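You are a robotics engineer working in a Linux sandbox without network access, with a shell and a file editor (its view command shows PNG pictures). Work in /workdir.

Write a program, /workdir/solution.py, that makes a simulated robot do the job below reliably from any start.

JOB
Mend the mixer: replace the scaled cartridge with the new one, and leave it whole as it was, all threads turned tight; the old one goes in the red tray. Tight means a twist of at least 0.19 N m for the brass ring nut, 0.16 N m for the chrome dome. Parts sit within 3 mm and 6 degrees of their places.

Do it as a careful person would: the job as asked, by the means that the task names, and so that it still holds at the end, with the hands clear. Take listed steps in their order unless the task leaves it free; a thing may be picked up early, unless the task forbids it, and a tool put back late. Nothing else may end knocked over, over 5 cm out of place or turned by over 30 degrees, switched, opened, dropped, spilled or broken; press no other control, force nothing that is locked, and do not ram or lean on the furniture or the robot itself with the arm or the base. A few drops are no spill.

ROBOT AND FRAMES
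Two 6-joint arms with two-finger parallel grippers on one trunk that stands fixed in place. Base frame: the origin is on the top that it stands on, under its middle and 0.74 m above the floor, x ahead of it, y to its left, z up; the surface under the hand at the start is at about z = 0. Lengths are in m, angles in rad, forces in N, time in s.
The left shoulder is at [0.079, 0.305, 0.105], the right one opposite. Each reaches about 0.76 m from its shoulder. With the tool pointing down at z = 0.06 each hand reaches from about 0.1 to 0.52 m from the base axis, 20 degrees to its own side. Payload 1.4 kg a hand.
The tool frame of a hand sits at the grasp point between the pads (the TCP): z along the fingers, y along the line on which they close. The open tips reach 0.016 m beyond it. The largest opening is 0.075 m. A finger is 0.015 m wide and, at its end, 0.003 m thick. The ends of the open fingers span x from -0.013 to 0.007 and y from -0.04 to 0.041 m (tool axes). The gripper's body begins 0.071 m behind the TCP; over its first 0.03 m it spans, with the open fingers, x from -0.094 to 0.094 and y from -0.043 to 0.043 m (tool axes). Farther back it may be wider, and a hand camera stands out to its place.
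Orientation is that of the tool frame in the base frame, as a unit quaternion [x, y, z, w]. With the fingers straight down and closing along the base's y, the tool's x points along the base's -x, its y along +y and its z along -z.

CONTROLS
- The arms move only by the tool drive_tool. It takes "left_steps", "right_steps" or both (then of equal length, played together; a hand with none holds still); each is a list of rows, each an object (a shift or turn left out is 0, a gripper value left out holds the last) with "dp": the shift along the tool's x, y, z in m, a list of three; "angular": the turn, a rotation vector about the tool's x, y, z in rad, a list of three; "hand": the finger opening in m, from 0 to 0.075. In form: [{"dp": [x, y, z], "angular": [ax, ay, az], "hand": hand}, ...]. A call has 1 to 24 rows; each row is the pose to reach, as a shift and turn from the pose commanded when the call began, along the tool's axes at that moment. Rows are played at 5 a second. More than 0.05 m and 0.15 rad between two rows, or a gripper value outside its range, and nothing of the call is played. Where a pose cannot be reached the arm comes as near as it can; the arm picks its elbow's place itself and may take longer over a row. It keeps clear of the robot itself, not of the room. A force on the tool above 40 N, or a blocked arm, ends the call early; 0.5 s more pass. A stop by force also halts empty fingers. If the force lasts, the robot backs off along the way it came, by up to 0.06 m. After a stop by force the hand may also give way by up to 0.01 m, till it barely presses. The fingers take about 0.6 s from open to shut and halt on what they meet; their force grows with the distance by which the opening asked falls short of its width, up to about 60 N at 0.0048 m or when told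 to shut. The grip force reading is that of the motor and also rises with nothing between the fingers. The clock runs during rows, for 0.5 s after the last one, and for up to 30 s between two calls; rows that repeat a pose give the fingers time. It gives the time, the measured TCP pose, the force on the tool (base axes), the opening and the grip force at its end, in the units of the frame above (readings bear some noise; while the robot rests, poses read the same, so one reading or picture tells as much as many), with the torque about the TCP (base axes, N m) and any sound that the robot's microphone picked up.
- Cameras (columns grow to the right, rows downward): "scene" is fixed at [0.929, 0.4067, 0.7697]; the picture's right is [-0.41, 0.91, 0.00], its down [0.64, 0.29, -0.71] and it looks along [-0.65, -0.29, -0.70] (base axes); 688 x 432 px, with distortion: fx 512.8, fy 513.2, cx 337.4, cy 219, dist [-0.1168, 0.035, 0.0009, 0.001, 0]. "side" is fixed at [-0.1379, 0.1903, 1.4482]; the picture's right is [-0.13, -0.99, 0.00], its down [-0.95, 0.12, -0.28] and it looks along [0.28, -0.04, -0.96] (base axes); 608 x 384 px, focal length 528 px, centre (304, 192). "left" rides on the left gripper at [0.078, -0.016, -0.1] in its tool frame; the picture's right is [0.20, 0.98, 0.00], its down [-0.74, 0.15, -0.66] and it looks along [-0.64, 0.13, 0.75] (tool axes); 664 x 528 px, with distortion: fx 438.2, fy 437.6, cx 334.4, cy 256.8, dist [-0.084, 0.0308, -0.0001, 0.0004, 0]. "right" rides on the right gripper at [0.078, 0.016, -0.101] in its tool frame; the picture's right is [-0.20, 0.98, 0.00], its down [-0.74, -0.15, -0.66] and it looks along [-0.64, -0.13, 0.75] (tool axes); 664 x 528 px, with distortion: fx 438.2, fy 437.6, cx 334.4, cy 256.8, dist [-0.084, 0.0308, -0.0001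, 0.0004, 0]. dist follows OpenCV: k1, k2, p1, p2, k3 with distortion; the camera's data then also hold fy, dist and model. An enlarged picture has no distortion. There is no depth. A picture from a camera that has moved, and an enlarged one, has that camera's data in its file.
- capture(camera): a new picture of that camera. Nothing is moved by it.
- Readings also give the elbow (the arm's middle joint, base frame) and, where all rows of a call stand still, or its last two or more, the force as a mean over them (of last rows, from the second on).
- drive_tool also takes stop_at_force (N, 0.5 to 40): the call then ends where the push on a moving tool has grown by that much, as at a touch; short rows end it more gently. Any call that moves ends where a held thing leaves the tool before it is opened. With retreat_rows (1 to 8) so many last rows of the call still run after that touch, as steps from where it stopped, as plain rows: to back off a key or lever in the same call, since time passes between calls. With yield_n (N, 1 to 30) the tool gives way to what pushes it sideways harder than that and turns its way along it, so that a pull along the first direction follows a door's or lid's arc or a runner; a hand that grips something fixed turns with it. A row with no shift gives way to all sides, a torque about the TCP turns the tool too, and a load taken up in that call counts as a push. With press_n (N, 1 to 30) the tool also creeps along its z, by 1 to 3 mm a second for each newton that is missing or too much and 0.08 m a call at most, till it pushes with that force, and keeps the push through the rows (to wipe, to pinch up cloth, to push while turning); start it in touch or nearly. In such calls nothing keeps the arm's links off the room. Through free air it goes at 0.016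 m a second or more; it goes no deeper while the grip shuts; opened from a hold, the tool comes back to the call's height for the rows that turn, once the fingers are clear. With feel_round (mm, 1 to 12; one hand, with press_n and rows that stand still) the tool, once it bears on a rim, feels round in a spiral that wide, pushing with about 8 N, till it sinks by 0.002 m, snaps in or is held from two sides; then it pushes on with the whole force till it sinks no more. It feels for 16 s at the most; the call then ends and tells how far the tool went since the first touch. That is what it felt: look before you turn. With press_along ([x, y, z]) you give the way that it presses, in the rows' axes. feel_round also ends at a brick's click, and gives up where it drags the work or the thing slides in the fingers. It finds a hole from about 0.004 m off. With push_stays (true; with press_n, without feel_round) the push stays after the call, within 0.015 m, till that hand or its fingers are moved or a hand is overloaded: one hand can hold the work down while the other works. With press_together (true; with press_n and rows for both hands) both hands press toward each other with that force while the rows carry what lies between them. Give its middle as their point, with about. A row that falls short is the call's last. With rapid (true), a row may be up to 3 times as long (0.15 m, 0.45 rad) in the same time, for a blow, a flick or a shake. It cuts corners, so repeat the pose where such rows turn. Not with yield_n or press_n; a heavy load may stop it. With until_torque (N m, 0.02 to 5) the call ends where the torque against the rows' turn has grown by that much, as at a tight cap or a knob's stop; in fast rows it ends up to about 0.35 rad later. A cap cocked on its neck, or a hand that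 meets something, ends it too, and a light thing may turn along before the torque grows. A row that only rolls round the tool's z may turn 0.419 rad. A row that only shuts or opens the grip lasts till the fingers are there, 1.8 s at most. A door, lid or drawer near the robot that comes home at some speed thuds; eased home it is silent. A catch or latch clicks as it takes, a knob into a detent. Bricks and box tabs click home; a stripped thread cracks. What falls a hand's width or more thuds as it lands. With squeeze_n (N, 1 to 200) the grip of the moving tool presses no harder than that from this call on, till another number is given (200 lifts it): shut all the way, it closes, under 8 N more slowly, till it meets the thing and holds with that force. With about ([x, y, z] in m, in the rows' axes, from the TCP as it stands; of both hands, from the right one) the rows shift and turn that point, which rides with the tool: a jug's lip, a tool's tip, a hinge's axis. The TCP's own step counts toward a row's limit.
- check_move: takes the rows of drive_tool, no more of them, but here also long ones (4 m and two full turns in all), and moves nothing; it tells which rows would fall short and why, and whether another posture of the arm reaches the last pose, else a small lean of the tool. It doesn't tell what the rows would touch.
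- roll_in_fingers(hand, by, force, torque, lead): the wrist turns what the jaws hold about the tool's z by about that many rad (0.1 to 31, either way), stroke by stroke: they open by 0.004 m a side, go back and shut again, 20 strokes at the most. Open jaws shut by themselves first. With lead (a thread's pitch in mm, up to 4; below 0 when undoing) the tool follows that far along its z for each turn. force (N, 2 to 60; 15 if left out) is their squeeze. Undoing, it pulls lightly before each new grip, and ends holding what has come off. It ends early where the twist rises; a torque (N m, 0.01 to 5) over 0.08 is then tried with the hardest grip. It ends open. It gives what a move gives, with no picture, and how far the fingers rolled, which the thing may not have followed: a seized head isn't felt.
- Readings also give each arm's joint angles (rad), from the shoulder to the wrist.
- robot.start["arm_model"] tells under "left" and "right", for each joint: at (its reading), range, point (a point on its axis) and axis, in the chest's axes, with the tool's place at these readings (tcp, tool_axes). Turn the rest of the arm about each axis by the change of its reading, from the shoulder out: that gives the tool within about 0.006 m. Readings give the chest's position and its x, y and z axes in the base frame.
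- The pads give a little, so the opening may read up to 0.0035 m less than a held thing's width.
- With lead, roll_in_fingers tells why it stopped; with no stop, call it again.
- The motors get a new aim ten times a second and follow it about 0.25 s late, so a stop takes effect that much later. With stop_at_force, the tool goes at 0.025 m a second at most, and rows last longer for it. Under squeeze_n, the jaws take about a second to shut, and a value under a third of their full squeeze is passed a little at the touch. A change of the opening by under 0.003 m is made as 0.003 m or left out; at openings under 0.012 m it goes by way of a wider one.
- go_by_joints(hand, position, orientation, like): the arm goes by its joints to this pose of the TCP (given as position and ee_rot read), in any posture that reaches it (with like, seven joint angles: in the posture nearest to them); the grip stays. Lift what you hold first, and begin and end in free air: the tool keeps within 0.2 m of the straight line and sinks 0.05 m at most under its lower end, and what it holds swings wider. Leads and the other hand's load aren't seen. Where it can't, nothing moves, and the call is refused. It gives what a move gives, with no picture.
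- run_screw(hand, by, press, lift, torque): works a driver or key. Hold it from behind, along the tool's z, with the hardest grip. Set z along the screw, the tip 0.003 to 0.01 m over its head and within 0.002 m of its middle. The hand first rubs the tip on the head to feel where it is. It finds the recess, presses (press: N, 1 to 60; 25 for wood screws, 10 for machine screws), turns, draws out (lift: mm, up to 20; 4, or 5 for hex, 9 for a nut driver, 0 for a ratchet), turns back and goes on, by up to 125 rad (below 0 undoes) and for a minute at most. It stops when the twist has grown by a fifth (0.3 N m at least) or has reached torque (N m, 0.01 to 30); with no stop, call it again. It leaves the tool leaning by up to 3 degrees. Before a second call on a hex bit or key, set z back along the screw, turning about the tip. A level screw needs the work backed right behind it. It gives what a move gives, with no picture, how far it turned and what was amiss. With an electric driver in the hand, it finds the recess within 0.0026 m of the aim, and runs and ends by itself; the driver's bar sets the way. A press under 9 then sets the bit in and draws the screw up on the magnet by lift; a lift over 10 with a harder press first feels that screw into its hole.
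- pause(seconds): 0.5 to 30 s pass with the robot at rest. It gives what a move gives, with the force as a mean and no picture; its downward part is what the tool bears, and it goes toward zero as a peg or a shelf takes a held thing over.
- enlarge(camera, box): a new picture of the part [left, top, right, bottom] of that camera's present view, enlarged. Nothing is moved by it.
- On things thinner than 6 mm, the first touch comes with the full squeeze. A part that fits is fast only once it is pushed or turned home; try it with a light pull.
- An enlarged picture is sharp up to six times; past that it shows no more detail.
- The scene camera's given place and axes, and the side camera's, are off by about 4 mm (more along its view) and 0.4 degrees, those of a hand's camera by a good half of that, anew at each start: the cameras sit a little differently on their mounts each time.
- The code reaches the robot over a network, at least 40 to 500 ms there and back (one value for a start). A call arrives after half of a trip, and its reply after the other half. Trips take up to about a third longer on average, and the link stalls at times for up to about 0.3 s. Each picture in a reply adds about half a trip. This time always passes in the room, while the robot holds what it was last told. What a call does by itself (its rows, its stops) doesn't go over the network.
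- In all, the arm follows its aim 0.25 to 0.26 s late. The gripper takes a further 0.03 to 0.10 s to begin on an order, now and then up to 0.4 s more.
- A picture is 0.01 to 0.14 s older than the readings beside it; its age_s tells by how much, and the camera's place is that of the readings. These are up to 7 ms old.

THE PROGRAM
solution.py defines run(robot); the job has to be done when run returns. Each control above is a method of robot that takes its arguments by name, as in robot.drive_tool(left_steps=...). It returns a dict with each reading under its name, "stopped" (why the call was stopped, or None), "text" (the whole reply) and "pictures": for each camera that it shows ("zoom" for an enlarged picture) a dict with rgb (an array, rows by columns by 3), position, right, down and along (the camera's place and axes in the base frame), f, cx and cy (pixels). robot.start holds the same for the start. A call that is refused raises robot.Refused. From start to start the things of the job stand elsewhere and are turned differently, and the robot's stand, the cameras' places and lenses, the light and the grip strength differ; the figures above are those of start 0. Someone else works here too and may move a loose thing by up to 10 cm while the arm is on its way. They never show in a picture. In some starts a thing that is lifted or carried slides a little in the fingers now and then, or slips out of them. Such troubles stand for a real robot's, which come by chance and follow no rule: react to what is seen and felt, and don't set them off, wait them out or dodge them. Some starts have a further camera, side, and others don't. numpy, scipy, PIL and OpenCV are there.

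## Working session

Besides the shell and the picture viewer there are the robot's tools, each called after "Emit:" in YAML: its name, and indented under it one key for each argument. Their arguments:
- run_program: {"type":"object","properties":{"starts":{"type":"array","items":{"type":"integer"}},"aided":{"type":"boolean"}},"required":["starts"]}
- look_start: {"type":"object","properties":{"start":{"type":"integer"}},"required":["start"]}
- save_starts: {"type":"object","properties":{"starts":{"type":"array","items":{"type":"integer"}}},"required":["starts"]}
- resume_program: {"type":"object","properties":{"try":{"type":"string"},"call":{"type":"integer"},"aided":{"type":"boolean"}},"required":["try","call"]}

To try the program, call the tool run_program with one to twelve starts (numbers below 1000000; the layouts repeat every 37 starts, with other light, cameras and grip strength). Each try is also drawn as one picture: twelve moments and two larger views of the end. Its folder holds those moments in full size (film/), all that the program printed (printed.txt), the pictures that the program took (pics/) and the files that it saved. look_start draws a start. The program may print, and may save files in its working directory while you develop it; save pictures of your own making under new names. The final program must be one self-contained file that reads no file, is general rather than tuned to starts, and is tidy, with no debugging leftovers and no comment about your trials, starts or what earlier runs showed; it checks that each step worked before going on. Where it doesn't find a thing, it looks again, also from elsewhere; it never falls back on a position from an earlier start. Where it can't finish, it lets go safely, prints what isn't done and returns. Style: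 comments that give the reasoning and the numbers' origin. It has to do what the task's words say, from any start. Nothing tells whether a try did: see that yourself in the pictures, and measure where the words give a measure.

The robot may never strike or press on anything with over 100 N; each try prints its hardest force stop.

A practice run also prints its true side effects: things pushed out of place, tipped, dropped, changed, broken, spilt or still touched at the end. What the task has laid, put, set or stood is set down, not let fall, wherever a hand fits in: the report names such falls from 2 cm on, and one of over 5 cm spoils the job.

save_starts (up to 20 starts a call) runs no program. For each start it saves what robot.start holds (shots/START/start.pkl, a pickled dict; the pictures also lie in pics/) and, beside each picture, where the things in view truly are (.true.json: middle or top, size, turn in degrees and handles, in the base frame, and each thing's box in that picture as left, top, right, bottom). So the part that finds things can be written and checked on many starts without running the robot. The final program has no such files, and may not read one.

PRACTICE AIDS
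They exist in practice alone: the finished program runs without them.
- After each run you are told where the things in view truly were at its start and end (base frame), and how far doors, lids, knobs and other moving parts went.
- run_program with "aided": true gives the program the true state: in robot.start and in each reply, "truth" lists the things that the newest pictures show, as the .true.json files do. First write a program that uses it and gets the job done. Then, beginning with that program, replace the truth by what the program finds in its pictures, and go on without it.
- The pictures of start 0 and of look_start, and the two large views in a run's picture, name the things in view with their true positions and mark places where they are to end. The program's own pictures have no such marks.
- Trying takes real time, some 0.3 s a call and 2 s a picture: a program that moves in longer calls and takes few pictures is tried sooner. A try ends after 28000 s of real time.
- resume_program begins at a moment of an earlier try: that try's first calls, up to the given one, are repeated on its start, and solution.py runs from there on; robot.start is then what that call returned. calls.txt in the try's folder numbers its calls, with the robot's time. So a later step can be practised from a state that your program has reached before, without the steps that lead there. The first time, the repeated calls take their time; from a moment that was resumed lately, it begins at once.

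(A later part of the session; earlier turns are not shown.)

```bash
cd /workdir && sed -n 355,386p src/p1_base.py; cat src/p2_views.py src/p3_calib.py
```

```text
        return np.array([np.ones(6), weight, np.tanh(weight / 0.1)])

    def bend(self, q):
        return (self.errors[:18].reshape(3, 6) * self.loads(q)).sum(0)

    def pose_at(self, q):
        foot, hand, stretch = self.frames()
        pose = foot @ self.kin.forward(q + self.bend(q))[0] @ hand
        return Pose(self.kin.tool.p + stretch @ (pose.p - self.kin.tool.p), pose.R)

    def twists(self, q):
        """How the hand moves with each of the errors: (shift at the origin, turn), one a row."""
        tool, points, axes = self.kin.forward(q + self.bend(q))
        joints = np.c_[np.cross(points, axes), axes]
        return np.r_[(self.loads(q)[:, :, None] * joints).reshape(18, 6),
                     np.c_[tool.R.T, np.zeros((3, 3))],
                     np.c_[np.cross(tool.p, tool.R.T), tool.R.T],
                     np.eye(6)[2:5],
                     np.kron(np.eye(6)[:3], (tool.p - self.kin.tool.p)[:, None])]

    @property
    def pose(self):
        """Where the tool truly is."""
        return self.pose_at(self.q)

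    @property
    def goal(self):
        """Where the tool is told to be; it differs from `pose` while the hand presses."""
        return self.pose_at(self.kin.inverse(self.aim, self.q))

    def joints_for(self, pose, seed=None):
        """Readings at which the tool truly has this pose, limits aside."""


# ---------------------------------------------------------------------------- where to look from

def postures(arm, toward, count, seed):
    """Random postures (as joint readings) with the hand over the table in a given direction."""
    rng = np.random.default_rng(seed)
    kin = arm.kin
    middle = np.array([kin.home[0] + arm.bearing(kin.tool.p) - toward, 0.0, 1.7, 1.25, math.pi / 2, 0.0])
    spread = np.array([0.7, 0.7, 0.6, 0.25, 0.7, 1.95])
    return middle + spread * rng.uniform(-1, 1, (count, 6))


def foresee(arm, joints, points, allowed, margin=25):
    """The postures whose tool pose is allowed, and which of the points each would show."""
    view = View(arm.robot.start['pictures'][arm.side], arm)
    kept, shown = [], []
    for q in joints[arm.kin.room(joints).min(1) > arm.SPARE]:
        view.tool = arm.pose_at(q)
        if allowed(view.tool):
            steep = unit(view.camera.p - points)[:, 2] > 0.55
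            kept.append(q)
            shown.append(view.sees(points, margin, 3 * MM) & steep)
    return np.array(kept).reshape(-1, 6), np.array(shown).reshape(-1, len(points))


def covering(joints, shown, count):
    """A few postures that between them show as many of the points as they can."""
    worth, chosen = np.ones(shown.shape[1]), []
    for _ in range(min(count, len(joints))):
        best = np.argmax(shown @ worth)
        chosen.append(joints[best])
        worth[shown[best]] *= 0.2
    return chosen


def spread_out(joints, traits, count):
    """Postures whose traits are as unlike each other as possible."""
    apart, chosen = np.linalg.norm(traits - traits.sum(0) / max(len(traits), 1), axis=1), []
    for _ in range(min(count, len(joints))):
        best = np.argmax(apart)
        distance = np.linalg.norm(traits - traits[best], axis=1)
        apart = np.minimum(apart, distance) if chosen else distance
        chosen.append(joints[best])
    return chosen


def tour(start, joints):
    """The postures in an order that makes for short moves."""
    left, order = list(joints), []
    while left:
        start = left.pop(int(np.argmin([np.linalg.norm(q - start) for q in left])))
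        order.append(start)
    return order


# ---------------------------------------------------------------------------- calibration

def robust_weights(residuals, scale):
    """Cauchy weights: a residual of several times the scale hardly counts."""
    return 1 / (1 + (residuals / scale) ** 2) / scale ** 2


def fit_mount(arm, views):
    """Find where the camera truly sits on the hand, from the outline of the open fingers.

    The fingers stay put in all pictures while the background changes, so the mean picture
    shows them dark on an even ground.
    """
    view = copy.copy(views[0])
    view.tool, arm.mount = Pose(), arm.given_mount
    light = np.mean([np.log(v.smooth().mean(2) + 10) for v in views], 0)
    points, tangents = [], []
    for side in (-1, 1):
        for line, sense in ((FINGER_OUTER, 1), (FINGER_INNER, -1)):
            p, t = along_lines((line + [0, view.width / 2, 0]) * [1, side, 1], 2.5 * MM)
            points.append(p)
            tangents.append(t * side * sense)
    points, tangents = np.concatenate(points), np.concatenate(tangents)
    normals = view.across(points, tangents)[1]
    steps = np.arange(-8, 8.1) * MM
    shifts = grid(steps, steps, 1.5 * steps[::2]) @ arm.mount.R.T
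    pixels = view.project(points + shifts[:, None])
    contrast = view.sample(light, pixels + 3 * normals) - view.sample(light, pixels - 3 * normals)
    shift = shifts[np.argmax(np.minimum(contrast, 0.4).mean(1))]
    for reach in (5, 3, 2, 2):
        pixels, normals = view.across(points + shift, tangents)
        steps, rises = view.profiles(light, pixels, normals, reach)
        offsets, heights = best_peaks(steps, rises, rises)
        slopes = view.slopes(points + shift, normals)
        weighted = slopes.T * robust_weights(offsets, reach / 3) * (heights > 0.02)
        shift = shift + np.linalg.solve(weighted @ slopes + np.eye(3), weighted @ offsets)
    if np.median(np.abs(offsets)) > 1:
        raise GiveUp('the fingers are not seen clearly enough to calibrate the camera')
    arm.mount = arm.given_mount.shifted(-shift)
    # The fingers are a neutral grey, which tells the colour of the light.
    faces = view.project(grid([6.5 * MM], [-1, 1], np.arange(-45, -20) * MM)
                         * [1, view.width / 2 + 5 * MM, 1] + shift)
    grey = np.sum([v.sample(v.rgb, faces).mean(0) for v in views], 0)
    arm.white = grey / grey.mean()


class Plan:
    """The table seen from above, as a map of cells, from some pictures."""
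    CELL = 4 * MM

    def __init__(self, views, middle, reach, level, relief=None):
        steps = np.arange(-reach, reach, self.CELL)
        self.cells = grid(middle[0] + steps, middle[1] + steps, [level])
        if relief:
            self.cells[:, 2] += relief(self.cells)
        self.views, self.shape = views, (len(steps), len(steps))
        self.seen = np.array([view.sees(self.cells) for view in views])

    def share(self, colour):
        """In what share of the pictures that show a cell it has this colour."""
        hits = [view.sample(view.colours[colour], view.project(self.cells)) for view in self.views]
        return (hits * self.seen).sum(0) / np.maximum(self.seen.sum(0), 1)

    def busy(self, unseen):
        """How dense the edges are at each cell, in the picture that shows it plainest."""
        values = [view.sample(view.busy, view.project(self.cells)) for view in self.views]
        return np.where(self.seen.any(0), np.where(self.seen, values, 1).min(0), unseen)

    def blobs(self, evidence):
        """The middles of the patches where the evidence is above zero, the weightiest first."""
        evidence = cv2.GaussianBlur(evidence.reshape(self.shape).astype(np.float32), (0, 0), 1.5)
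        count, labels = cv2.connectedComponents((evidence > 0).astype(np.uint8))
        weights = [(evidence * (labels == label)).ravel() for label in range(1, count)]
        return [(w.sum(), w @ self.cells / w.sum()) for w in sorted(weights, key=lambda w: -w.sum())]

    def rectangle(self, evidence, size):
        """Pose of the rectangle that covers the most evidence, and that sum over its area."""
        evidence = (evidence * self.seen.any(0)).reshape(self.shape).astype(np.float32)
        half = math.ceil(math.hypot(*size) / 2 / self.CELL)
        steps = np.arange(-half, half + 1) * self.CELL
        best = None, -1.0
        for yaw in np.radians(np.arange(0, 180, 2)):
            inset = np.array(size) / 2 - np.abs(grid(steps, steps) @ turn(yaw * UP)[:2, :2])
            kernel = np.clip(inset.min(1) / self.CELL + 0.5, 0, 1).reshape(len(steps), -1)
            sums = cv2.filter2D(evidence, -1, kernel / kernel.sum(), borderType=cv2.BORDER_CONSTANT)
            if sums.max() > best[1]:
                best = standing(self.cells[sums.argmax()] * [1, 1, 0], yaw), sums.max()
        return best


class Landmark:
    """A flat rectangle of known size and height whose edges the arm is calibrated against."""

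    def __init__(self, size, level, green_inside, pose):
        self.size, self.level, self.green_inside, self.pose = size, level, green_inside, pose
        corners = np.array([(1, 1, 0), (-1, 1, 0), (-1, -1, 0), (1, -1, 0)]) * [*size, 0] / 2
        self.points, tangents = along_lines(corners + level * UP, sum(size) / 90, closed=True)
        self.tangents = -tangents

    def covers(self, points, margin=0.0):
        return (np.abs(self.pose.inv()(points)[:, :2]) < np.array(self.size) / 2 + margin).all(1)

    def edges(self, view, reach, others):
        """Outline points, their normals in the picture, and how far off the edge is found."""
        points = self.pose(self.points)
        shown = view.sees(points, -reach if reach > 15 else reach + 3, 0 if reach > 15 else 3 * MM)
        for other in others:
            shown &= ~other.hides(view.camera.p, points, 2 * MM)
        pixels, normals = view.across(points[shown], self.tangents[shown] @ self.pose.R.T)
        if reach > 15:
            # Far from the fit, the board's edge is where the last green ends, going outward.
            steps, rises = view.profiles(-view.colours['green'].astype(np.float32), pixels, normals, reach, 1)
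            offsets, heights = best_peaks(steps, rises, (rises > 0.3) * (steps + reach + 1))
            found = heights > 0.3
            found &= view.sees(view.on_level(pixels + (offsets + 4)[:, None] * normals, self.level), 5, 3 * MM)
        else:
            steps, rises = view.profiles(view.off_green, pixels, normals, reach, 3)
            if self.green_inside:
                # The wooden rim gives a second rise farther out: take the first clear one.
                merit = (rises > 0.45 * rises.max(1, keepdims=True)) * (reach + 1 - steps)
            else:
                rises = -rises
                merit = rises
            offsets, heights = best_peaks(steps, rises, merit)
            found = heights > 2.0
        return points[shown][found], normals[found], offsets[found], shown.sum()


# What each of the arm's errors is expected to be at most, as a standard deviation.
ERROR_SPREAD = np.r_[np.radians([0.01, 3, 3, 3, 3, 3]), np.radians([0.001, 0.1, 0.3, 0.4, 0.8, 0.3]),
                     [0.003] * 6, [2 * MM] * 3, np.radians([0.3] * 3),
                     4 * MM, np.radians([0.5, 1.2]), [0.007] * 9]
SLACK = np.radians([0.08] * 6)


def calibrate(arm, views, landmarks, reaches, others=()):
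    """Fit the arm's errors and the landmarks' places so that all pictures agree (Gauss-Newton).

    Each picture also gets a little slack of its own in each joint, for what the model lacks.
    """
    own = len(arm.errors)
    first_view = own + 3 * len(landmarks)
    spread = np.r_[ERROR_SPREAD, np.ones(first_view - own), np.tile(SLACK, len(views))]
    for reach in reaches:
        rows, misses, tried = [], [], 0
        for i, view in enumerate(views):
            twists = arm.twists(view.q + view.slack)
            for k, landmark in enumerate(landmarks):
                points, normals, offsets, count = landmark.edges(view, reach, others)
                slopes = view.slopes(points, normals)
                row = np.zeros((len(points), len(spread)))
                row[:, :own] = -np.c_[slopes, np.cross(points, slopes)] @ twists.T
                row[:, own + 3 * k:][:, :3] = np.c_[slopes[:, :2], np.cross(points - landmark.pose.p, slopes)[:, 2]]
                row[:, first_view + 6 * i:][:, :6] = row[:, :6]
                rows.append(row)
                misses.append(offsets)
                tried += count
        rows, misses = np.concatenate(rows), np.concatenate(misses)
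        now = np.concatenate([arm.errors, np.zeros(first_view - own), *[v.slack for v in views]])
        step = np.zeros(len(spread))
        for scale in np.geomspace(reach / 2, max(reach / 12, 0.7), 6):
            # Neighbouring points share their errors, so each counts for a fraction only.
            weighted = rows.T * robust_weights(misses - rows @ step, scale) / 4
            step = np.linalg.solve(weighted @ rows + np.diag(spread ** -2), weighted @ misses - now / spread ** 2)
        arm.errors = arm.errors + step[:own]
        for landmark, (x, y, yaw) in zip(landmarks, step[own:first_view].reshape(-1, 3)):
            landmark.pose = landmark.pose.turned(yaw * UP).shifted([x, y, 0])
        for view, slack in zip(views, step[first_view:].reshape(-1, 6)):
            view.slack = view.slack + slack
            view.tool = arm.pose_at(view.q + view.slack)
    return np.sum(np.abs(misses - rows @ step) < 1.0) / max(tried, 1)


BOARD_SIZE, BOARD_TOP = (0.5978, 0.2578), 10 * MM
PLATE_SIZE, PLATE_TOP = (0.16, 0.12), 22.7 * MM
```

```bash
cd /workdir && cat dev_tail.py build.py dev/ev.py dev/lever_tail.py dev/d42.py dev/d44.py dev/ed.py
```

```text
# ======== development harness
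import sys, pickle, time, base64, zlib, traceback
np.set_printoptions(precision=1, suppress=True, linewidth=220)
VIEWS, EVENTS, CHECKS, NOTES, JOB = [], [], {}, [], None
NAMES = dict(lever='tap lever', dome='chrome dome', nut='nut', old='scaled', new='new cartridge', mixer='basin mixer', tray='red tray')
def say(*a):
    NOTES.append(f'[{P.n:3d}] ' + ' '.join(str(x) for x in a))
class Proxy:
    def __init__(s, robot):
        s.robot, s.start, s.Refused, s.n, s.truth, s.last, s.was = robot, robot.start, robot.Refused, 0, {}, None, None
    def __getattr__(s, name):
        def call(**kw):
            r = getattr(s.robot, name)(**kw); s.n += 1; s.last = r
            s.now = {}
            for t in r.get('truth') or []:
                for k, v in NAMES.items():
                    if v in t['name'] and 'leaflet' not in t['name'] and 'centre' in t:
                        o = s.truth.get(k); s.truth[k] = s.now[k] = t; d = o and np.array(t['centre']) - o['centre']
                        if o and JOB and np.linalg.norm(d) > 0.012 and getattr(JOB, k) is not JOB.held and getattr(JOB, k) not in JOB.mounted and k != s.was: say('  MOVED', k, d * 1e3, tell(k), 'hand', JOB.arm.pose.p * 1e3)
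            s.was = JOB and key_of(JOB, JOB.held)
            odd = [l for l in r.get('text', '').split('\n') if l.startswith(('heard', 'stop', 'left hand')) and not l.startswith('stops so')]
            if odd or r.get('stopped'): say('   !', *[o[:110] for o in odd or [r.get('stopped')]])
            return r
        return call
def plain(p): return None if p is None else (p.p.copy(), p.R.copy())
def unplain(p): return None if p is None else Pose(*p)
KEYS = 'lever dome nut old new mixer tray'.split()
def key_of(job, t): return next((k for k in KEYS if getattr(job, k) is t), None)
_F = [None]
def FIRST(job):
    if _F[0] is None and job.first_sight is not None: _F[0] = np.round(job.first_sight * 100).astype(np.int16)
    return _F[0]
def state(job):
    a = job.arm
    return dict(errors=a.errors.copy(), mount=plain(a.mount), given=plain(a.given_mount), white=a.white, aim=plain(a.aim), poses={k: plain(getattr(job, k).pose) for k in KEYS},
                mounted=[key_of(job, t) for t in job.mounted], held=key_of(job, job.held), lost=job.lost and key_of(job, job.lost), grip=plain(job.grip), board=plain(job.board.pose) if job.board else None,
                keyed={k: getattr(job, k).keyed for k in KEYS[:5]}, held_width=getattr(job, 'held_width', 0), done=list(job.done), first=FIRST(job), q=a.q, width=a.width)
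def restore(job, S):
    a = job.arm
    a.errors, a.mount, a.given_mount, a.white, a.aim = S['errors'].copy(), unplain(S['mount']), unplain(S['given']), S['white'], unplain(S['aim'])
    for k in KEYS: getattr(job, k).pose = unplain(S['poses'][k])
    for k, v in S['keyed'].items(): getattr(job, k).keyed = v
    job.mounted = [getattr(job, k) for k in S['mounted']]; job.held = S['held'] and getattr(job, S['held']); job.grip = unplain(S['grip']); job.lost = S.get('lost') and getattr(job, S['lost'])
    job.board = S['board'] and Landmark(BOARD_SIZE, BOARD_TOP, True, unplain(S['board'])); job.held_width = S['held_width']; job.done = list(S['done'])
    a.q, a.width = S['q'], S['width']; job.first_sight = None if S.get('first') is None else S['first'] / 100
def true_axis(k, T=None):
    t = (T or P.truth).get(k)
    if not t: return None
    c = np.array(t['centre']); c[2] = t['foot_top_z'][0]
    if k in ('lever', 'mixer'): c = c - (0.036 if k == 'lever' else 0.018) * heading(math.radians(t['yaw']))
    return c, t['yaw'], t['tilt']
def tell(k):
    a, m = true_axis(k), true_axis('mixer')
    if not a or not m: return '-'
    return f"true {k}{'' if k in P.now else '(old)'} d={(a[0] - m[0] * [1, 1, 0]) * 1e3} yaw={wrap(a[1] - m[1], 360):.0f} tilt={a[2]}"
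def mine(job, k, pose=None):
    t = getattr(job, k); pose = pose or (job.arm.pose @ job.grip.inv() if t is job.held else t.pose)
    if pose is None or job.mixer.pose is None: return '-'
    m = true_axis('mixer'); rot = turn((math.radians(m[1]) - job.mixer.pose.yaw) * UP) if m else np.eye(3)
    return f"mine d={rot @ (pose.p - job.mixer.pose.p * [1, 1, 0]) * 1e3} yaw={math.degrees(wrap(pose.yaw - job.mixer.pose.yaw)):.0f} tilt={math.degrees(pose.tilt):.0f}"
SHARES = []
def hook(cls, name, before=None, after=None):
    old = getattr(cls, name)
    def new(self, *a, **kw):
        token = before(self, *a, **kw) if before else None
        r = old(self, *a, **kw)
        if after: after(self, r, token, *a, **kw)
        return r
    setattr(cls, name, new)
def install():
    global refine
    old_refine = refine
    def logged_refine(*a, **kw):
        r = old_refine(*a, **kw); SHARES.append(round(float(r[1]), 2)); return r
    refine = logged_refine
    def after_look(arm, view, *a, **kw):
        pic = next(iter(P.last['pictures'].values())); pic = {k: v for k, v in pic.items() if k != 'rgb'}
        pic['png'] = cv2.imencode('.png', np.ascontiguousarray(view.rgb))[1].tobytes()
        view.index = len(VIEWS); VIEWS.append(dict(pic=pic, q=arm.q, width=arm.width, truth=P.last.get('truth'), call=P.n, tag=''))
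    hook(Arm, 'look', after=after_look)
    def logger(name):
        def before(job, *a, **kw):
            SHARES.clear(); return state(job), time.process_time()
        def after(job, r, token, *a, **kw):
            views = [v for x in a for v in (x if isinstance(x, list) else [x]) if isinstance(v, View)]
            k = next((key_of(job, x) for x in a if isinstance(x, Thing)), None) or (key_of(job, job.held) if name == 'measure_held' else None)
            EVENTS.append(dict(name=name, part=k, before=token[0], after=state(job), views=[v.index for v in views], tools=[plain(v.tool) for v in views], result=(r[0], plain(r[1])) if name == 'recognise' else r, truth=dict(P.now), call=P.n,
                               args=[x for x in a if isinstance(x, (float, str, np.ndarray))]))
            if name == 'measure_mixer':
                d = job.mixer.pose.p - token[0]['poses']['mixer'][0]; more = f'moved {d * 1e3} z={job.mixer.pose.p[2] * 1e3:.1f}'
            elif name == 'recognise':
                more = (mine(job, k, r[1]) if r[1] else '') + ' | ' + tell(k); r = float(r[0]); SHARES.clear()
            elif name == 'places':
                more = ' ; '.join(mine(job, k, Pose(p)).split(' yaw')[0][5:] for p in r[:3]) + ' | ' + tell(k); r = len(r)
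            else: more = f'{mine(job, k)} | {tell(k)}' if k else ''
            say(f'  e{len(EVENTS) - 1} {name}', k or '', f'v{views[-1].index}' if views else '', np.round(r, 2) if isinstance(r, float) else r, SHARES, more)
        return before, after
    for name in LOGGED: hook(Job, name, *logger(name))
    def before_press(arm, goal, *a, **kw):
        k = key_of(JOB, JOB.held)
        return f'{mine(JOB, k)} | {tell(k)}' if k else ''
    def after_press(arm, r, token, *a, **kw):
        k = key_of(JOB, JOB.held)
        say(f'  press from {token} -> short {r * 1e3:.1f} lag {(arm.pose.p[2] - arm.goal.p[2]) * 1e3:.1f} F={arm.force[2]} w={arm.width * 1e3:.1f}', tell(k) if k else '')
    hook(Arm, 'press', before_press, after_press)
    hook(Job, 'close_on', after=lambda job, r, t, part, *a: say(f'  closed w={job.arm.width * 1e3:.1f}', tell(key_of(job, part))))
    hook(Job, 'twist', after=lambda job, r, t, part, *a: say(f'  twist {r:.2f}', tell(key_of(job, part))))
    hook(Job, 'pick', lambda job, part, tool: say('  pick', key_of(job, part), 'pad', (part.pose.inv() @ tool)(PAD) * 1e3, 'z', (part.pose.inv() @ tool).R[:, 2] * 10, f'access {job.access(tool, part):.2f}'))
    hook(Job, 'read_key', after=lambda job, r, t, part: say('  key', r, mine(job, 'new'), tell('new')))
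    hook(Job, 'drag_upright', lambda job: say(f'  drag slant {slant(job.grip):.2f}', job.grip.R[1, 1] > 0), lambda job, r, t: say('  dragged', r, mine(job, 'lever'), tell('lever')))
    hook(Job, 'comes_free', after=lambda job, r, t: say('  free', r))
    def before_step(job, step, part):
        if len(job.done) >= STOP: raise GiveUp('stop')
        CHECKS[f'{step.__name__}_{key_of(job, part)}'] = (P.n, state(job)); say('==', step.__name__, part.name, f't={P.last.get("t") if P.last else 0} cpu={time.process_time():.0f}')
    hook(Job, 'persist', before_step)
    hook(Job, 'recover', lambda job: say('  RECOVER', LAST[-1], f'w={job.arm.width * 1e3:.1f} z={job.arm.pose.p[2] * 1e3:.0f}', tell(key_of(job, job.held))))
    Mishap.__init__ = lambda e, text: LAST.append(text)
    global flank
    old_flank = flank
    def flank(*a):
        r = old_flank(*a); say(f'  flank {r:.1f}'); return r
    rng = np.random.default_rng(int(abs(P.start['left_position'][0] * 1e4 + P.start['left_position'][1] * 1e7)))
    plan = DROPS(rng); say('drops', plan)
    def after_arrived(arm, r, token, *a):
        job = JOB
        if not job or not job.held or not job.holding(): return
        k = key_of(job, job.held); key = ('fit_' if len(job.done) > 3 else 'remove_') + k
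        if plan.get(key) == 0 and arm.pose.p[2] > job.taken_at + 0.02:
            del plan[key]; say('  DROP', key, mine(job, k))
            arm.take(P.drive_tool(left_steps=[{'hand': arm.width + 0.005}] * 3 + [{'hand': 0.0}] * 4)); arm.aim = arm.read
            raise Mishap('injected drop')
    def before_play(arm, joints, **kw):
        job = JOB
        if not job or not job.held or not job.holding() or sys._getframe(3).f_code.co_name != 'swing': return
        k = key_of(job, job.held); key = ('fit_' if len(job.done) > 3 else 'remove_') + k
        if plan.get(key) and len(joints) > 4:
            n = int(plan.pop(key) * (min(len(joints), 20) - 3)); say('  DROP', key, n, len(joints))
            rows = [arm.row(arm.kin.forward(q)[0]) for q in joints[:n + 4]]; rows[n]['hand'] = arm.width + 0.005
            arm.take(P.drive_tool(left_steps=rows + [dict(rows[-1], hand=0.0)] * 4)); arm.aim = arm.read
            raise Mishap('injected drop')
    hook(Arm, 'play', before_play)
    hook(Arm, 'arrived', after=after_arrived)
    hook(Job, 'take', after=lambda job, *a: setattr(job, 'taken_at', job.arm.pose.p[2]))
    old_init = Job.__init__
    def init(job, *a):
        global JOB
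        old_init(job, *a); JOB = job
        if CHECK: restore(job, pickle.loads(zlib.decompress(base64.b64decode(CHECK))))
    Job.__init__ = init
LOGGED = ['measure', 'measure_held', 'measure_mixer', 'recognise', 'places', 'is_clear', 'tray_stayed']
LAST = []
STOP = 99
DROPS = lambda rng: {}
CHECK = None
real_run = run
def run(robot):
    global P
    P = Proxy(robot); P.now = {}; install(); t0 = time.time()
    try:
        real_run(P)
    except BaseException as e:
        say('EXC', traceback.format_exc()[-1500:]); print('EXC', repr(e), NOTES[-2][:150] if len(NOTES) > 1 else '')
    finally:
        S = dict(robot.start); S['pictures'] = {k: v for k, v in S['pictures'].items() if k == 'left'}
        pickle.dump(dict(start=S, log=VIEWS, events=EVENTS, checks=CHECKS), open('log.pkl', 'wb'))
        open('notes.txt', 'w').write('\n'.join(NOTES) + '\n')
        print(f'calls {P.n} views {len(VIEWS)} real {time.time() - t0:.0f} cpu {time.process_time():.0f}')
"""build.py [final | RUN CHECKNAME]"""
import os, sys, glob, pickle, base64, zlib
src = ''.join(open(f).read() for f in sorted(glob.glob('/workdir/src/p*.py')))
if sys.argv[1:] != ['final']:
    tail = open('/workdir/dev_tail.py').read()
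    if os.environ.get('DROPS'): tail = tail.replace('DROPS = lambda rng: {}', 'DROPS = lambda rng: ' + os.environ['DROPS'])
    if os.environ.get('STOP'): tail = tail.replace('STOP = 99', 'STOP = ' + os.environ['STOP'])
    if len(sys.argv) > 2:
        D = pickle.load(open(f'/workdir/runs/{sys.argv[1]}/log.pkl', 'rb')); n, S = D['checks'][sys.argv[2]]
        tail = tail.replace('CHECK = None', 'CHECK = ' + repr(base64.b64encode(zlib.compress(pickle.dumps(S))).decode())); print('resume at call', n)
    src += tail
compile(src, 'solution.py', 'exec'); open('/workdir/solution.py', 'w').write(src)
"""replay logged events offline"""
from data import *
import shapes
G={'__name__':'sol'}
src=''.join(open(f).read() for f in sorted(glob.glob('/workdir/src/p*.py')))+open('/workdir/dev_tail.py').read()
open('/tmp/sol_dev.py','w').write(src); exec(compile(src,'/tmp/sol_dev.py','exec'),G)
globals().update({k:v for k,v in G.items() if k not in('__name__','load','run')})
np.set_printoptions(precision=2, suppress=True, linewidth=200)
_C={}
def log(run):
    if run not in _C:
        if len(_C)>3: _C.clear()
        _C[run]=load(run)
    return _C[run]
def job_at(run,S):
    D=log(run); job=Job(Arm(Stub(D['start']),'left')); restore(job,S); return job
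def event(run,i,when='before'):
    D=log(run); e=D['events'][i]; job=job_at(run,e[when]); V=[]
    for k,t in zip(e['views'],e['tools']):
        v=view_of(G,job.arm,D['log'][k]); v.tool=unplain(t); V.append(v)
    job.arm.q,job.arm.width=e[when]['q'],e[when]['width']
    return job,V,e
def events(run,name,part=None):
    return [i for i,e in enumerate(log(run)['events']) if e['name']==name and (part is None or e['part']==part)]
def over(v,items,size=450): return shapes.overlay(G,v,items,size=size)

def lever_mend(job):
    arm = job.arm
    rng = np.random.default_rng(int(abs(P.start['left_position'][0] * 1e4 + P.start['left_position'][1] * 1e7)))
    arm.move(arm.pose.raised(15 * MM)); arm.move(arm.pose.raised(0.25 - arm.pose.p[2])); job.survey()
    part = job.lever; job.take_off(part)
    for n in range(3):
        job.rise()
        for _ in range(3000):
            b = arm.bearing(job.mixer.pose.p) + rng.choice([-1, -1, -1, 1]) * rng.uniform(0.35, 0.7); r = rng.uniform(0.26, 0.33)
            tool = pointing_down(job.foot + r * heading(b) + rng.uniform(0.1, 0.17) * UP, b + rng.uniform(-1.9, 1.9), rng.choice([-1, -1, 1]) * rng.uniform(1.0, 1.6))
            tool = tool.turned(rng.uniform(-1.0, 1.0) * tool.R[:, 2])
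            if (tool @ job.grip.inv()).tilt > 1.65 - _ / 5000 and 0.02 < job.lowest(tool) < 0.06 and job.board.covers(tool.p[None], -0.04)[0] and job.access(tool, part) > 0.2: break
        else: say('no toss'); return
        arm.swing(arm.joints_for(job.aloft(tool))); arm.move(tool)
        arm.take(P.drive_tool(left_steps=[{'hand': arm.width + 0.012}] * 4 + [{'hand': 0.0}] * 4)); arm.aim = arm.read
        LAST.append('toss'); job.recover(); P.capture(camera='scene'); say('== tossed', tell('lever'))
        job.persist(job.fetch, part)
        say('== fetched', tell('lever'))
    job.park()
Job.mend = lever_mend
from ev import *
import os,time,sys
RUNS=sorted(os.path.basename(p) for p in glob.glob('/workdir/runs/037_*')); out=[]
for r in RUNS:
    for i in events(r,'toss'):
        job,V,e=event(r,i); part=getattr(job,e['part']); t0=time.time()
        s,p=job.recognise(part,V[e['nover']:],e['place']); p=job.settled(part,p)
        out.append(f"{r[-3:]} {e['part']} {e['truth'][e['part']]['tilt']}/{np.degrees(p.tilt):.0f} {s:.2f} {time.time()-t0:.0f}s")
print(' | '.join(out))
from ev import *
tiles=[]
for r,i in (('039_start142',23),('039_start145',10),('039_start146',events('039_start146','recognise','lever')[0])):
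    job,V,e=event(r,i); p=unplain(e['result'][1]); print(e['args'])
    for v in V:
        im=v.rgb.copy()
        for u in v.project(expected_edges(v,job.lever.shape,p,job.things(job.lever),6)[0]): cv2.circle(im,(int(u[0]),int(u[1])),2,(255,0,255),-1)
        tiles.append(im)
sheet(tiles,3,0.55)
def sub(s, old, new):
    assert s.count(old) == 1, (s.count(old), old)
    return s.replace(old, new)
def between(s, a, b, new):
    assert s.count(a) == 1, (s.count(a), a)
    i = s.index(a); j = s.index(b, i) if b else len(s); return s[:i] + new + s[j:]
class F:
    def __init__(s, name):
        import glob; s.path = glob.glob(f'/workdir/src/{name}*.py')[0] if not name.endswith('.py') else '/workdir/' + name
    def __enter__(s): s.t = open(s.path).read(); return s
    def sub(s, a, b): s.t = sub(s.t, a, b)
    def between(s, a, b, c): s.t = between(s.t, a, b, c)
    def __exit__(s, e, *a):
        if e is None: open(s.path, 'w').write(s.t)
```

```bash
cd /workdir && python build.py && ls runs | tail -40 | tr '\n' ' '; cat dev/data.py; for s in 140 141 142 143 145 146; do echo == $s; grep -n "recognise\|tossed\|EXC\|places" runs/039_start$s/notes.txt | cut -c1-230; done
```

```text
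035_start112 035_start113 035_start114 035_start115 036_start116 036_start117 036_start118 036_start119 036_start120 036_start121 036_start122 036_start123 036_start124 036_start125 036_start126 036_start144 037_start127 037_start128 037_start129 037_start130 037_start131 037_start132 037_start133 037_start134 037_start135 037_start136 037_start138 037_start139 038_start140 038_start141 038_start142 038_start143 038_start145 038_start146 039_start140 039_start141 039_start142 039_start143 039_start145 039_start146 """offline access to logged views"""
import pickle, sys, os, numpy as np, cv2, glob
np.set_printoptions(precision=3, suppress=True, linewidth=200)
def build(*names):
    G = {'__name__': 'sol'}
    for n in names:
        p = f'/workdir/src/{n}.py'
        exec(compile(open(p).read(), p, 'exec'), G)
    return G
class Stub:
    class Refused(Exception): pass
    def __init__(s, start): s.start = start
def load(run):
    D = pickle.load(open(f'/workdir/runs/{run}/log.pkl', 'rb'))
    for e in D['log']:
        e['pic']['rgb'] = cv2.imdecode(np.frombuffer(e['pic'].pop('png'), np.uint8), 1)
    return D
def view_of(G, arm, e):
    arm.q, arm.width = e['q'], e['width']
    return G['View'](e['pic'], arm)
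def sheet(images, cols, scale, name='/workdir/m.png'):
    ims = [cv2.resize(np.ascontiguousarray(i), None, fx=scale, fy=scale, interpolation=cv2.INTER_AREA if scale < 1 else cv2.INTER_LINEAR) for i in images]
    h = max(i.shape[0] for i in ims); w = max(i.shape[1] for i in ims)
    out = np.zeros((h * -(-len(ims) // cols), w * cols, 3), np.uint8)
    for k, i in enumerate(ims):
        if i.ndim == 2: i = np.dstack([i] * 3)
        out[h * (k // cols):h * (k // cols) + i.shape[0], w * (k % cols):w * (k % cols) + i.shape[1]] = i
    cv2.imwrite(name, out[..., ::-1])
== 140
2:[ 36]   e0 places new v15 1 [] d=[-127.2  165.6   31.1] | true new d=[-131.  157.   10.] yaw=96 tilt=0
3:[ 43]   e1 recognise new v18 0.63 [] mine d=[-133.6  157.2   13.2] yaw=-178 tilt=0 | true new d=[-131.  157.   10.] yaw=96 tilt=0
8:[ 61] == tossed true lever d=[ -76.9 -206.8   10. ] yaw=-56 tilt=0
10:[ 70]   e3 places lever v23 16 [] d=[ -91.5 -197.7   25.9] ; d=[-107.9  -52.6   26.4] ; d=[-351.1 -199.    15.9] | true lever d=[ -76.9 -206.8   10. ] yaw=-56 tilt=0
11:[ 77]   e4 recognise lever v26 0.51 [] mine d=[ -77.9 -209.4   12.4] yaw=-58 tilt=1 | true lever d=[ -76.9 -206.8   10. ] yaw=-56 tilt=0
17:[ 93] == tossed true lever d=[-15. -85. -18.] yaw=0 tilt=24
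19:[102]   e6 places lever v31 13 [] d=[-41.1 -72.5  27.4] ; d=[-155.4 -114.6   15.9] ; d=[-349.9 -197.2   15.9] | true lever d=[-15. -85. -18.] yaw=0 tilt=24
20:[109]   e7 recognise lever v34 0.58 [] mine d=[-12.4 -85.9  15.4] yaw=2 tilt=15 | true lever d=[-15. -85. -18.] yaw=0 tilt=24
26:[124] EXC Traceback (most recent call last):
34:    LAST.append('toss'); job.recover(); P.capture(camera='scene'); say('== tossed', tell('lever'))
== 141
2:[ 36]   e0 places new v15 1 [] d=[-233.9  140.3   21.1] | true new d=[-242.   137.9   -9. ] yaw=-74 tilt=90
3:[ 43]   e1 recognise new v18 0.62 [] mine d=[-207.3  138.5   15.4] yaw=105 tilt=90 | true new d=[-242.   137.9   -9. ] yaw=-74 tilt=90
9:[ 62] == tossed true lever d=[-25.5 172.8  13. ] yaw=-13 tilt=3
11:[ 72]   e3 places lever v23 6 [] d=[-30.5 176.1  29.9] ; d=[-104.9  219.8   25.9] ; d=[-64.8 -24.7  33.8] | true lever d=[-25.5 172.8  13. ] yaw=-13 tilt=3
12:[ 78]   e4 recognise lever v26 0.68 [] mine d=[-27.1 175.2  16.3] yaw=-13 tilt=4 | true lever d=[-25.5 172.8  13. ] yaw=-13 tilt=3
19:[106]   e6 places lever v34 15 [] d=[-22.7 174.   29.9] ; d=[ 43.4 220.4  25.9] ; d=[-49.  -34.3  33.1] | true lever d=[ -8.8 170.2  14. ] yaw=-22 tilt=0
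20:[112]   e7 recognise lever v37 0.69 [] mine d=[ -9.6 171.6  14.9] yaw=-24 tilt=3 | true lever d=[ -8.8 170.2  14. ] yaw=-22 tilt=0
36:[154] EXC Traceback (most recent call last):
44:    LAST.append('toss'); job.recover(); P.capture(camera='scene'); say('== tossed', tell('lever'))
== 142
2:[ 36]   e0 places new v15 3 [] d=[-102.8  203.5   21.1] ; d=[-20.  -27.3  43.8] ; d=[-244.5  116.9   21.1] | true new d=[-104.  195.   10.] yaw=-49 tilt=0
3:[ 43]   e1 recognise new v18 0.54 [] mine d=[-105.7  197.6    6.2] yaw=-179 tilt=1 | true new d=[-104.  195.   10.] yaw=-49 tilt=0
10:[ 85] == tossed true lever d=[ -53.2 -165.7   10. ] yaw=-37 tilt=0
14:[ 99]   e5 places lever v25 10 [] d=[ -69.1 -157.2   25.9] ; d=[-73.3 -25.   30.7] ; d=[-346.3 -200.6   15.9] | true lever d=[ -53.2 -165.7   10. ] yaw=-37 tilt=0
15:[105]   e6 recognise lever v28 0.51 [] mine d=[ -54.1 -167.6   10.2] yaw=-38 tilt=4 | true lever d=[ -53.2 -165.7   10. ] yaw=-37 tilt=0
21:[122] == tossed true lever d=[ -55.3 -138.     2. ] yaw=51 tilt=176
23:[132]   e8 places lever v33 9 [] d=[ -73.5 -157.    25.9] ; d=[-39.3   9.8  28.2] ; d=[-340.1 -201.5   15.9] | true lever d=[ -55.3 -138.     2. ] yaw=51 tilt=176
24:[138]   e9 recognise lever v36 0.65 [] mine d=[ -52.9 -135.5   38.6] yaw=50 tilt=174 | true lever d=[ -55.3 -138.     2. ] yaw=51 tilt=176
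48:[219]   e19 places lever v47 7 [] d=[ -64.7 -193.7   25.9] ; d=[-80.8 -33.5  29.6] ; d=[-341.6 -201.9   15.9] | true lever d=[ -51.1 -168.2   10. ] yaw=62 tilt=0
49:[226]   e20 recognise lever v50 0.72 [] mine d=[ -51.  -168.3   12.3] yaw=63 tilt=1 | true lever d=[ -51.1 -168.2   10. ] yaw=62 tilt=0
55:[247] == tossed true lever d=[ -17.8 -175.6   10. ] yaw=-65 tilt=0
57:[257]   e22 places lever v55 9 [] d=[ -30.8 -156.4   25.9] ; d=[-61.3 -34.2  31.4] ; d=[-344.8 -198.6   15.9] | true lever d=[ -17.8 -175.6   10. ] yaw=-65 tilt=0
58:[263]   e23 recognise lever v58 0.37 [] mine d=[ -21.1 -176.2   19.1] yaw=-73 tilt=15 | true lever d=[ -17.8 -175.6   10. ] yaw=-65 tilt=0
59:[269]   e24 recognise lever v61 0.32 [] mine d=[-42.1  18.1  69.1] yaw=2 tilt=91 | true lever d=[ -17.8 -175.6   10. ] yaw=-65 tilt=0
65:[292]   e26 places lever v66 7 [] d=[ -18.7 -167.6   25.9] ; d=[-347.1 -210.2   15.9] ; d=[-96.8 -17.9  27.6] | true lever d=[  -6.2 -185.4   10. ] yaw=-64 tilt=0
66:[298]   e27 recognise lever v69 0.65 [] mine d=[  -4.7 -186.8    9.5] yaw=-63 tilt=1 | true lever d=[  -6.2 -185.4   10. ] yaw=-64 tilt=0
== 143
2:[ 37]   e0 places new v15 1 [] d=[-97.1 103.7  31.1] | true new d=[-98. 103.  10.] yaw=149 tilt=0
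3:[ 44]   e1 recognise new v18 0.61 [] mine d=[-99.4 103.   10.9] yaw=177 tilt=1 | true new d=[-98. 103.  10.] yaw=149 tilt=0
8:[ 61] EXC Traceback (most recent call last):
16:    LAST.append('toss'); job.recover(); P.capture(camera='scene'); say('== tossed', tell('lever'))
== 145
2:[ 36]   e0 places new v15 3 [] d=[-94.4 200.   31.1] ; d=[-33.4  14.9  43.8] ; d=[-103.3  251.3   21.1] | true new d=[-95. 203.  10.] yaw=-115 tilt=0
3:[ 42]   e1 recognise new v18 0.57 [] mine d=[-95.2 204.6  11.8] yaw=177 tilt=1 | true new d=[-95. 203.  10.] yaw=-115 tilt=0
8:[ 61] == tossed true lever d=[  34.1 -167.8   10. ] yaw=-56 tilt=0
10:[ 70]   e3 places lever v23 16 [] d=[  19.8 -148.8   25.9] ; d=[-344.2 -202.1   15.9] ; d=[-63.2 -34.   35.9] | true lever d=[  34.1 -167.8   10. ] yaw=-56 tilt=0
11:[ 77]   e4 recognise lever v26 0.63 [] mine d=[  34.2 -165.9   11.4] yaw=-57 tilt=2 | true lever d=[  34.1 -167.8   10. ] yaw=-56 tilt=0
17:[ 94] == tossed true lever d=[ -45.8 -163.6   10. ] yaw=-33 tilt=0
19:[103]   e6 places lever v31 10 [] d=[ -62.5 -154.5   25.9] ; d=[-348.7 -204.5   15.9] ; d=[-65.1 -33.2  35.7] | true lever d=[ -45.8 -163.6   10. ] yaw=-33 tilt=0
20:[110]   e7 recognise lever v34 0.63 [] mine d=[ -44.3 -164.     8.8] yaw=-33 tilt=1 | true lever d=[ -45.8 -163.6   10. ] yaw=-33 tilt=0
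26:[128] == tossed true lever d=[ -88.3 -154.6    2. ] yaw=7 tilt=177
28:[138]   e9 places lever v39 8 [] d=[-128.  -153.4   21. ] ; d=[-348.6 -198.1   15.9] ; d=[-54.7 -35.7  35. ] | true lever d=[ -88.3 -154.6    2. ] yaw=7 tilt=177
29:[144]   e10 recognise lever v42 0.49 [] mine d=[ -83.6 -153.     6.5] yaw=10 tilt=15 | true lever d=[ -88.3 -154.6    2. ] yaw=7 tilt=177
32:[159]   e11 places lever v47 9 [] d=[-127.9 -155.4   21. ] ; d=[-348.2 -197.7   15.9] ; d=[-54.6 -35.7  35. ] | true lever d=[ -88.3 -154.6    2. ] yaw=7 tilt=177
33:[166]   e12 recognise lever v50 0.47 [] mine d=[ -87.6 -151.4   40.4] yaw=10 tilt=175 | true lever d=[ -88.3 -154.6    2. ] yaw=7 tilt=177
36:[181]   e13 places lever v55 11 [] d=[ -97.8 -156.    25.9] ; d=[-157.8 -151.    16. ] ; d=[-348.7 -198.5   15.9] | true lever d=[ -88.3 -154.6    2. ] yaw=7 tilt=177
37:[188]   e14 recognise lever v58 0.56 [] mine d=[ -87.2 -154.5   37.2] yaw=10 tilt=178 | true lever d=[ -88.3 -154.6    2. ] yaw=7 tilt=177
51:[236]   e18 places lever v65 10 [] d=[ -75.5 -132.8   25.9] ; d=[-50.7 -36.   36. ] ; d=[-342.4 -195.2   15.9] | true lever d=[ -93.  -131.4   10. ] yaw=179 tilt=0
52:[243]   e19 recognise lever v68 0.66 [] mine d=[ -91.4 -132.9    7.6] yaw=178 tilt=4 | true lever d=[ -93.  -131.4   10. ] yaw=179 tilt=0
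56:[264]   e21 places lever v76 13 [] d=[ -64.5 -198.8   25.9] ; d=[-337.2 -199.3   15.9] ; d=[-63.3 -34.1  35.5] | true lever d=[ -81.8 -193.2   10. ] yaw=174 tilt=0
57:[270]   e22 recognise lever v79 0.58 [] mine d=[ -84.5 -196.    10.3] yaw=174 tilt=7 | true lever d=[ -81.8 -193.2   10. ] yaw=174 tilt=0
63:[294]   e24 places lever v84 9 [] d=[-144.8  -82.5   22.9] ; d=[-344.4 -204.2   15.9] ; d=[-150.6 -288.8   16. ] | true lever d=[-190.6 -123.3  -11. ] yaw=-133 tilt=169
64:[301]   e25 recognise lever v87 0.63 [] mine d=[-193.4 -124.8   28.2] yaw=-132 tilt=168 | true lever d=[-190.6 -123.3  -11. ] yaw=-133 tilt=169
87:[384]   e35 places lever v98 13 [] d=[ -68.1 -133.4   25.9] ; d=[-342.3 -195.6   15.9] ; d=[-63.6 -34.   35.7] | true lever d=[ -86.  -131.1   10. ] yaw=177 tilt=0
88:[391]   e36 recognise lever v101 0.68 [] mine d=[ -87.  -132.1   11. ] yaw=177 tilt=3 | true lever d=[ -86.  -131.1   10. ] yaw=177 tilt=0
== 146
2:[ 36]   e0 places new v15 2 [] d=[-88.1 177.   31.1] ; d=[-21.  -24.4  43.8] | true new d=[-91. 171.  10.] yaw=148 tilt=0
3:[ 43]   e1 recognise new v18 0.6 [] mine d=[-91.6 170.7  12.1] yaw=177 tilt=1 | true new d=[-91. 171.  10.] yaw=148 tilt=0
8:[ 63] == tossed true lever d=[  7.6 181.2  13. ] yaw=49 tilt=6
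10:[ 73]   e3 places lever v23 8 [] d=[ 10.9 183.6  29.9] ; d=[-48.9 126.7  25.9] ; d=[-290.3   88.4   15.9] | true lever d=[  7.6 181.2  13. ] yaw=49 tilt=6
11:[ 80]   e4 recognise lever v26 0.4 [] mine d=[ -0.7 190.6  19.7] yaw=58 tilt=2 | true lever d=[  7.6 181.2  13. ] yaw=49 tilt=6
12:[ 86]   e5 recognise lever v29 0.31 [] mine d=[  3.8 188.7  33.2] yaw=60 tilt=31 | true lever d=[  7.6 181.2  13. ] yaw=49 tilt=6
17:[106]   e7 places lever v34 9 [] d=[ 11.6 184.7  29.9] ; d=[-48.4 120.6  25.9] ; d=[106.3 376.1  15.9] | true lever d=[  8.6 182.2  13. ] yaw=49 tilt=6
18:[113]   e8 recognise lever v37 0.41 [] mine d=[  7.5 185.   18.7] yaw=47 tilt=4 | true lever d=[  8.6 182.2  13. ] yaw=49 tilt=6
19:[119]   e9 recognise lever v40 0.42 [] mine d=[ 11.8 183.8  38.8] yaw=48 tilt=150 | true lever d=[  8.6 182.2  13. ] yaw=49 tilt=6
20:[134]   e10 places lever v47 13 [] d=[ 11.5 183.9  29.9] ; d=[-48.6 123.4  25.9] ; d=[134.6 351.6  15.9] | true lever d=[  8.6 182.2  13. ] yaw=49 tilt=6
21:[141]   e11 recognise lever v50 0.48 [] mine d=[  5.8 183.8  13.3] yaw=48 tilt=9 | true lever d=[  8.6 182.2  13. ] yaw=49 tilt=6
22:[147]   e12 recognise lever v53 0.35 [] mine d=[  6.3 186.   11.7] yaw=46 tilt=16 | true lever d=[  8.6 182.2  13. ] yaw=49 tilt=6
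23:[154]   e13 recognise lever v56 0.28 [] mine d=[120.2 349.4  28.3] yaw=165 tilt=94 | true lever d=[  8.6 182.2  13. ] yaw=49 tilt=6
24:[163]   e14 places lever v60 11 [] d=[  9.4 185.3  29.9] ; d=[-49.3 124.7  25.9] ; d=[-270.1   84.9   15.9] | true lever d=[  8.6 182.2  13. ] yaw=49 tilt=6
25:[169]   e15 recognise lever v63 0.37 [] mine d=[  6.  185.8  38.6] yaw=74 tilt=179 | true lever d=[  8.6 182.2  13. ] yaw=49 tilt=6
26:[176]   e16 recognise lever v66 0.47 [] mine d=[  9.  186.4  20.2] yaw=46 tilt=11 | true lever d=[  8.6 182.2  13. ] yaw=49 tilt=6
29:[192]   e17 places lever v72 8 [] d=[ 11.1 185.1  29.9] ; d=[-49.  123.7  25.9] ; d=[-140.8    6.4   23.7] | true lever d=[  8.6 182.2  13. ] yaw=49 tilt=6
30:[198]   e18 recognise lever v75 0.38 [] mine d=[  0.3 192.2  20.9] yaw=59 tilt=1 | true lever d=[  8.6 182.2  13. ] yaw=49 tilt=6
31:[204]   e19 recognise lever v78 0.32 [] mine d=[ -2.2 180.4  44. ] yaw=47 tilt=173 | true lever d=[  8.6 182.2  13. ] yaw=49 tilt=6
36:[224]   e21 places lever v83 8 [] d=[ 11.  185.4  29.9] ; d=[-48.3 127.8  25.9] ; d=[-141.8  -13.5   22.5] | true lever d=[  7.6 183.2  13. ] yaw=49 tilt=6
37:[230]   e22 recognise lever v86 0.39 [] mine d=[  0.  193.4  20.6] yaw=59 tilt=2 | true lever d=[  7.6 183.2  13. ] yaw=49 tilt=6
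38:[236]   e23 recognise lever v89 0.35 [] mine d=[  0.9 189.6  36.3] yaw=59 tilt=31 | true lever d=[  7.6 183.2  13. ] yaw=49 tilt=6
43:[256]   e25 places lever v94 9 [] d=[ 10.5 185.5  29.9] ; d=[-48.4 129.5  25.9] ; d=[23.3 99.9 29.9] | true lever d=[  8.6 185.2  13. ] yaw=49 tilt=6
44:[262]   e26 recognise lever v97 0.38 [] mine d=[  8.8 186.1  19. ] yaw=47 tilt=0 | true lever d=[  8.6 185.2  13. ] yaw=49 tilt=6
45:[268]   e27 recognise lever v100 0.34 [] mine d=[  2.4 188.8  46.6] yaw=62 tilt=42 | true lever d=[  8.6 185.2  13. ] yaw=49 tilt=6
46:[283]   e28 places lever v107 17 [] d=[ 11.  185.4  29.9] ; d=[-49.7 130.   25.9] ; d=[-349.1 -189.1   15.9] | true lever d=[  8.6 185.2  13. ] yaw=49 tilt=6
47:[290]   e29 recognise lever v110 0.58 [] mine d=[  6.4 189.5  13.7] yaw=48 tilt=6 | true lever d=[  8.6 185.2  13. ] yaw=49 tilt=6
48:[300]   e30 places lever v114 10 [] d=[  9.6 184.6  29.9] ; d=[-51.3 127.6  25.9] ; d=[-269.4   85.6   15.9] | true lever d=[  8.6 185.2  13. ] yaw=49 tilt=6
49:[306]   e31 recognise lever v117 0.36 [] mine d=[ 10.1 192.   15.1] yaw=61 tilt=14 | true lever d=[  8.6 185.2  13. ] yaw=49 tilt=6
50:[312]   e32 recognise lever v120 0.34 [] mine d=[  2.3 184.9  41.2] yaw=44 tilt=177 | true lever d=[  8.6 185.2  13. ] yaw=49 tilt=6
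51:[318]   e33 recognise lever v123 0.28 [] mine d=[-216.7   64.3   93.6] yaw=-131 tilt=92 | true lever d=[  8.6 185.2  13. ] yaw=49 tilt=6
55:[323] EXC Traceback (most recent call last):
```

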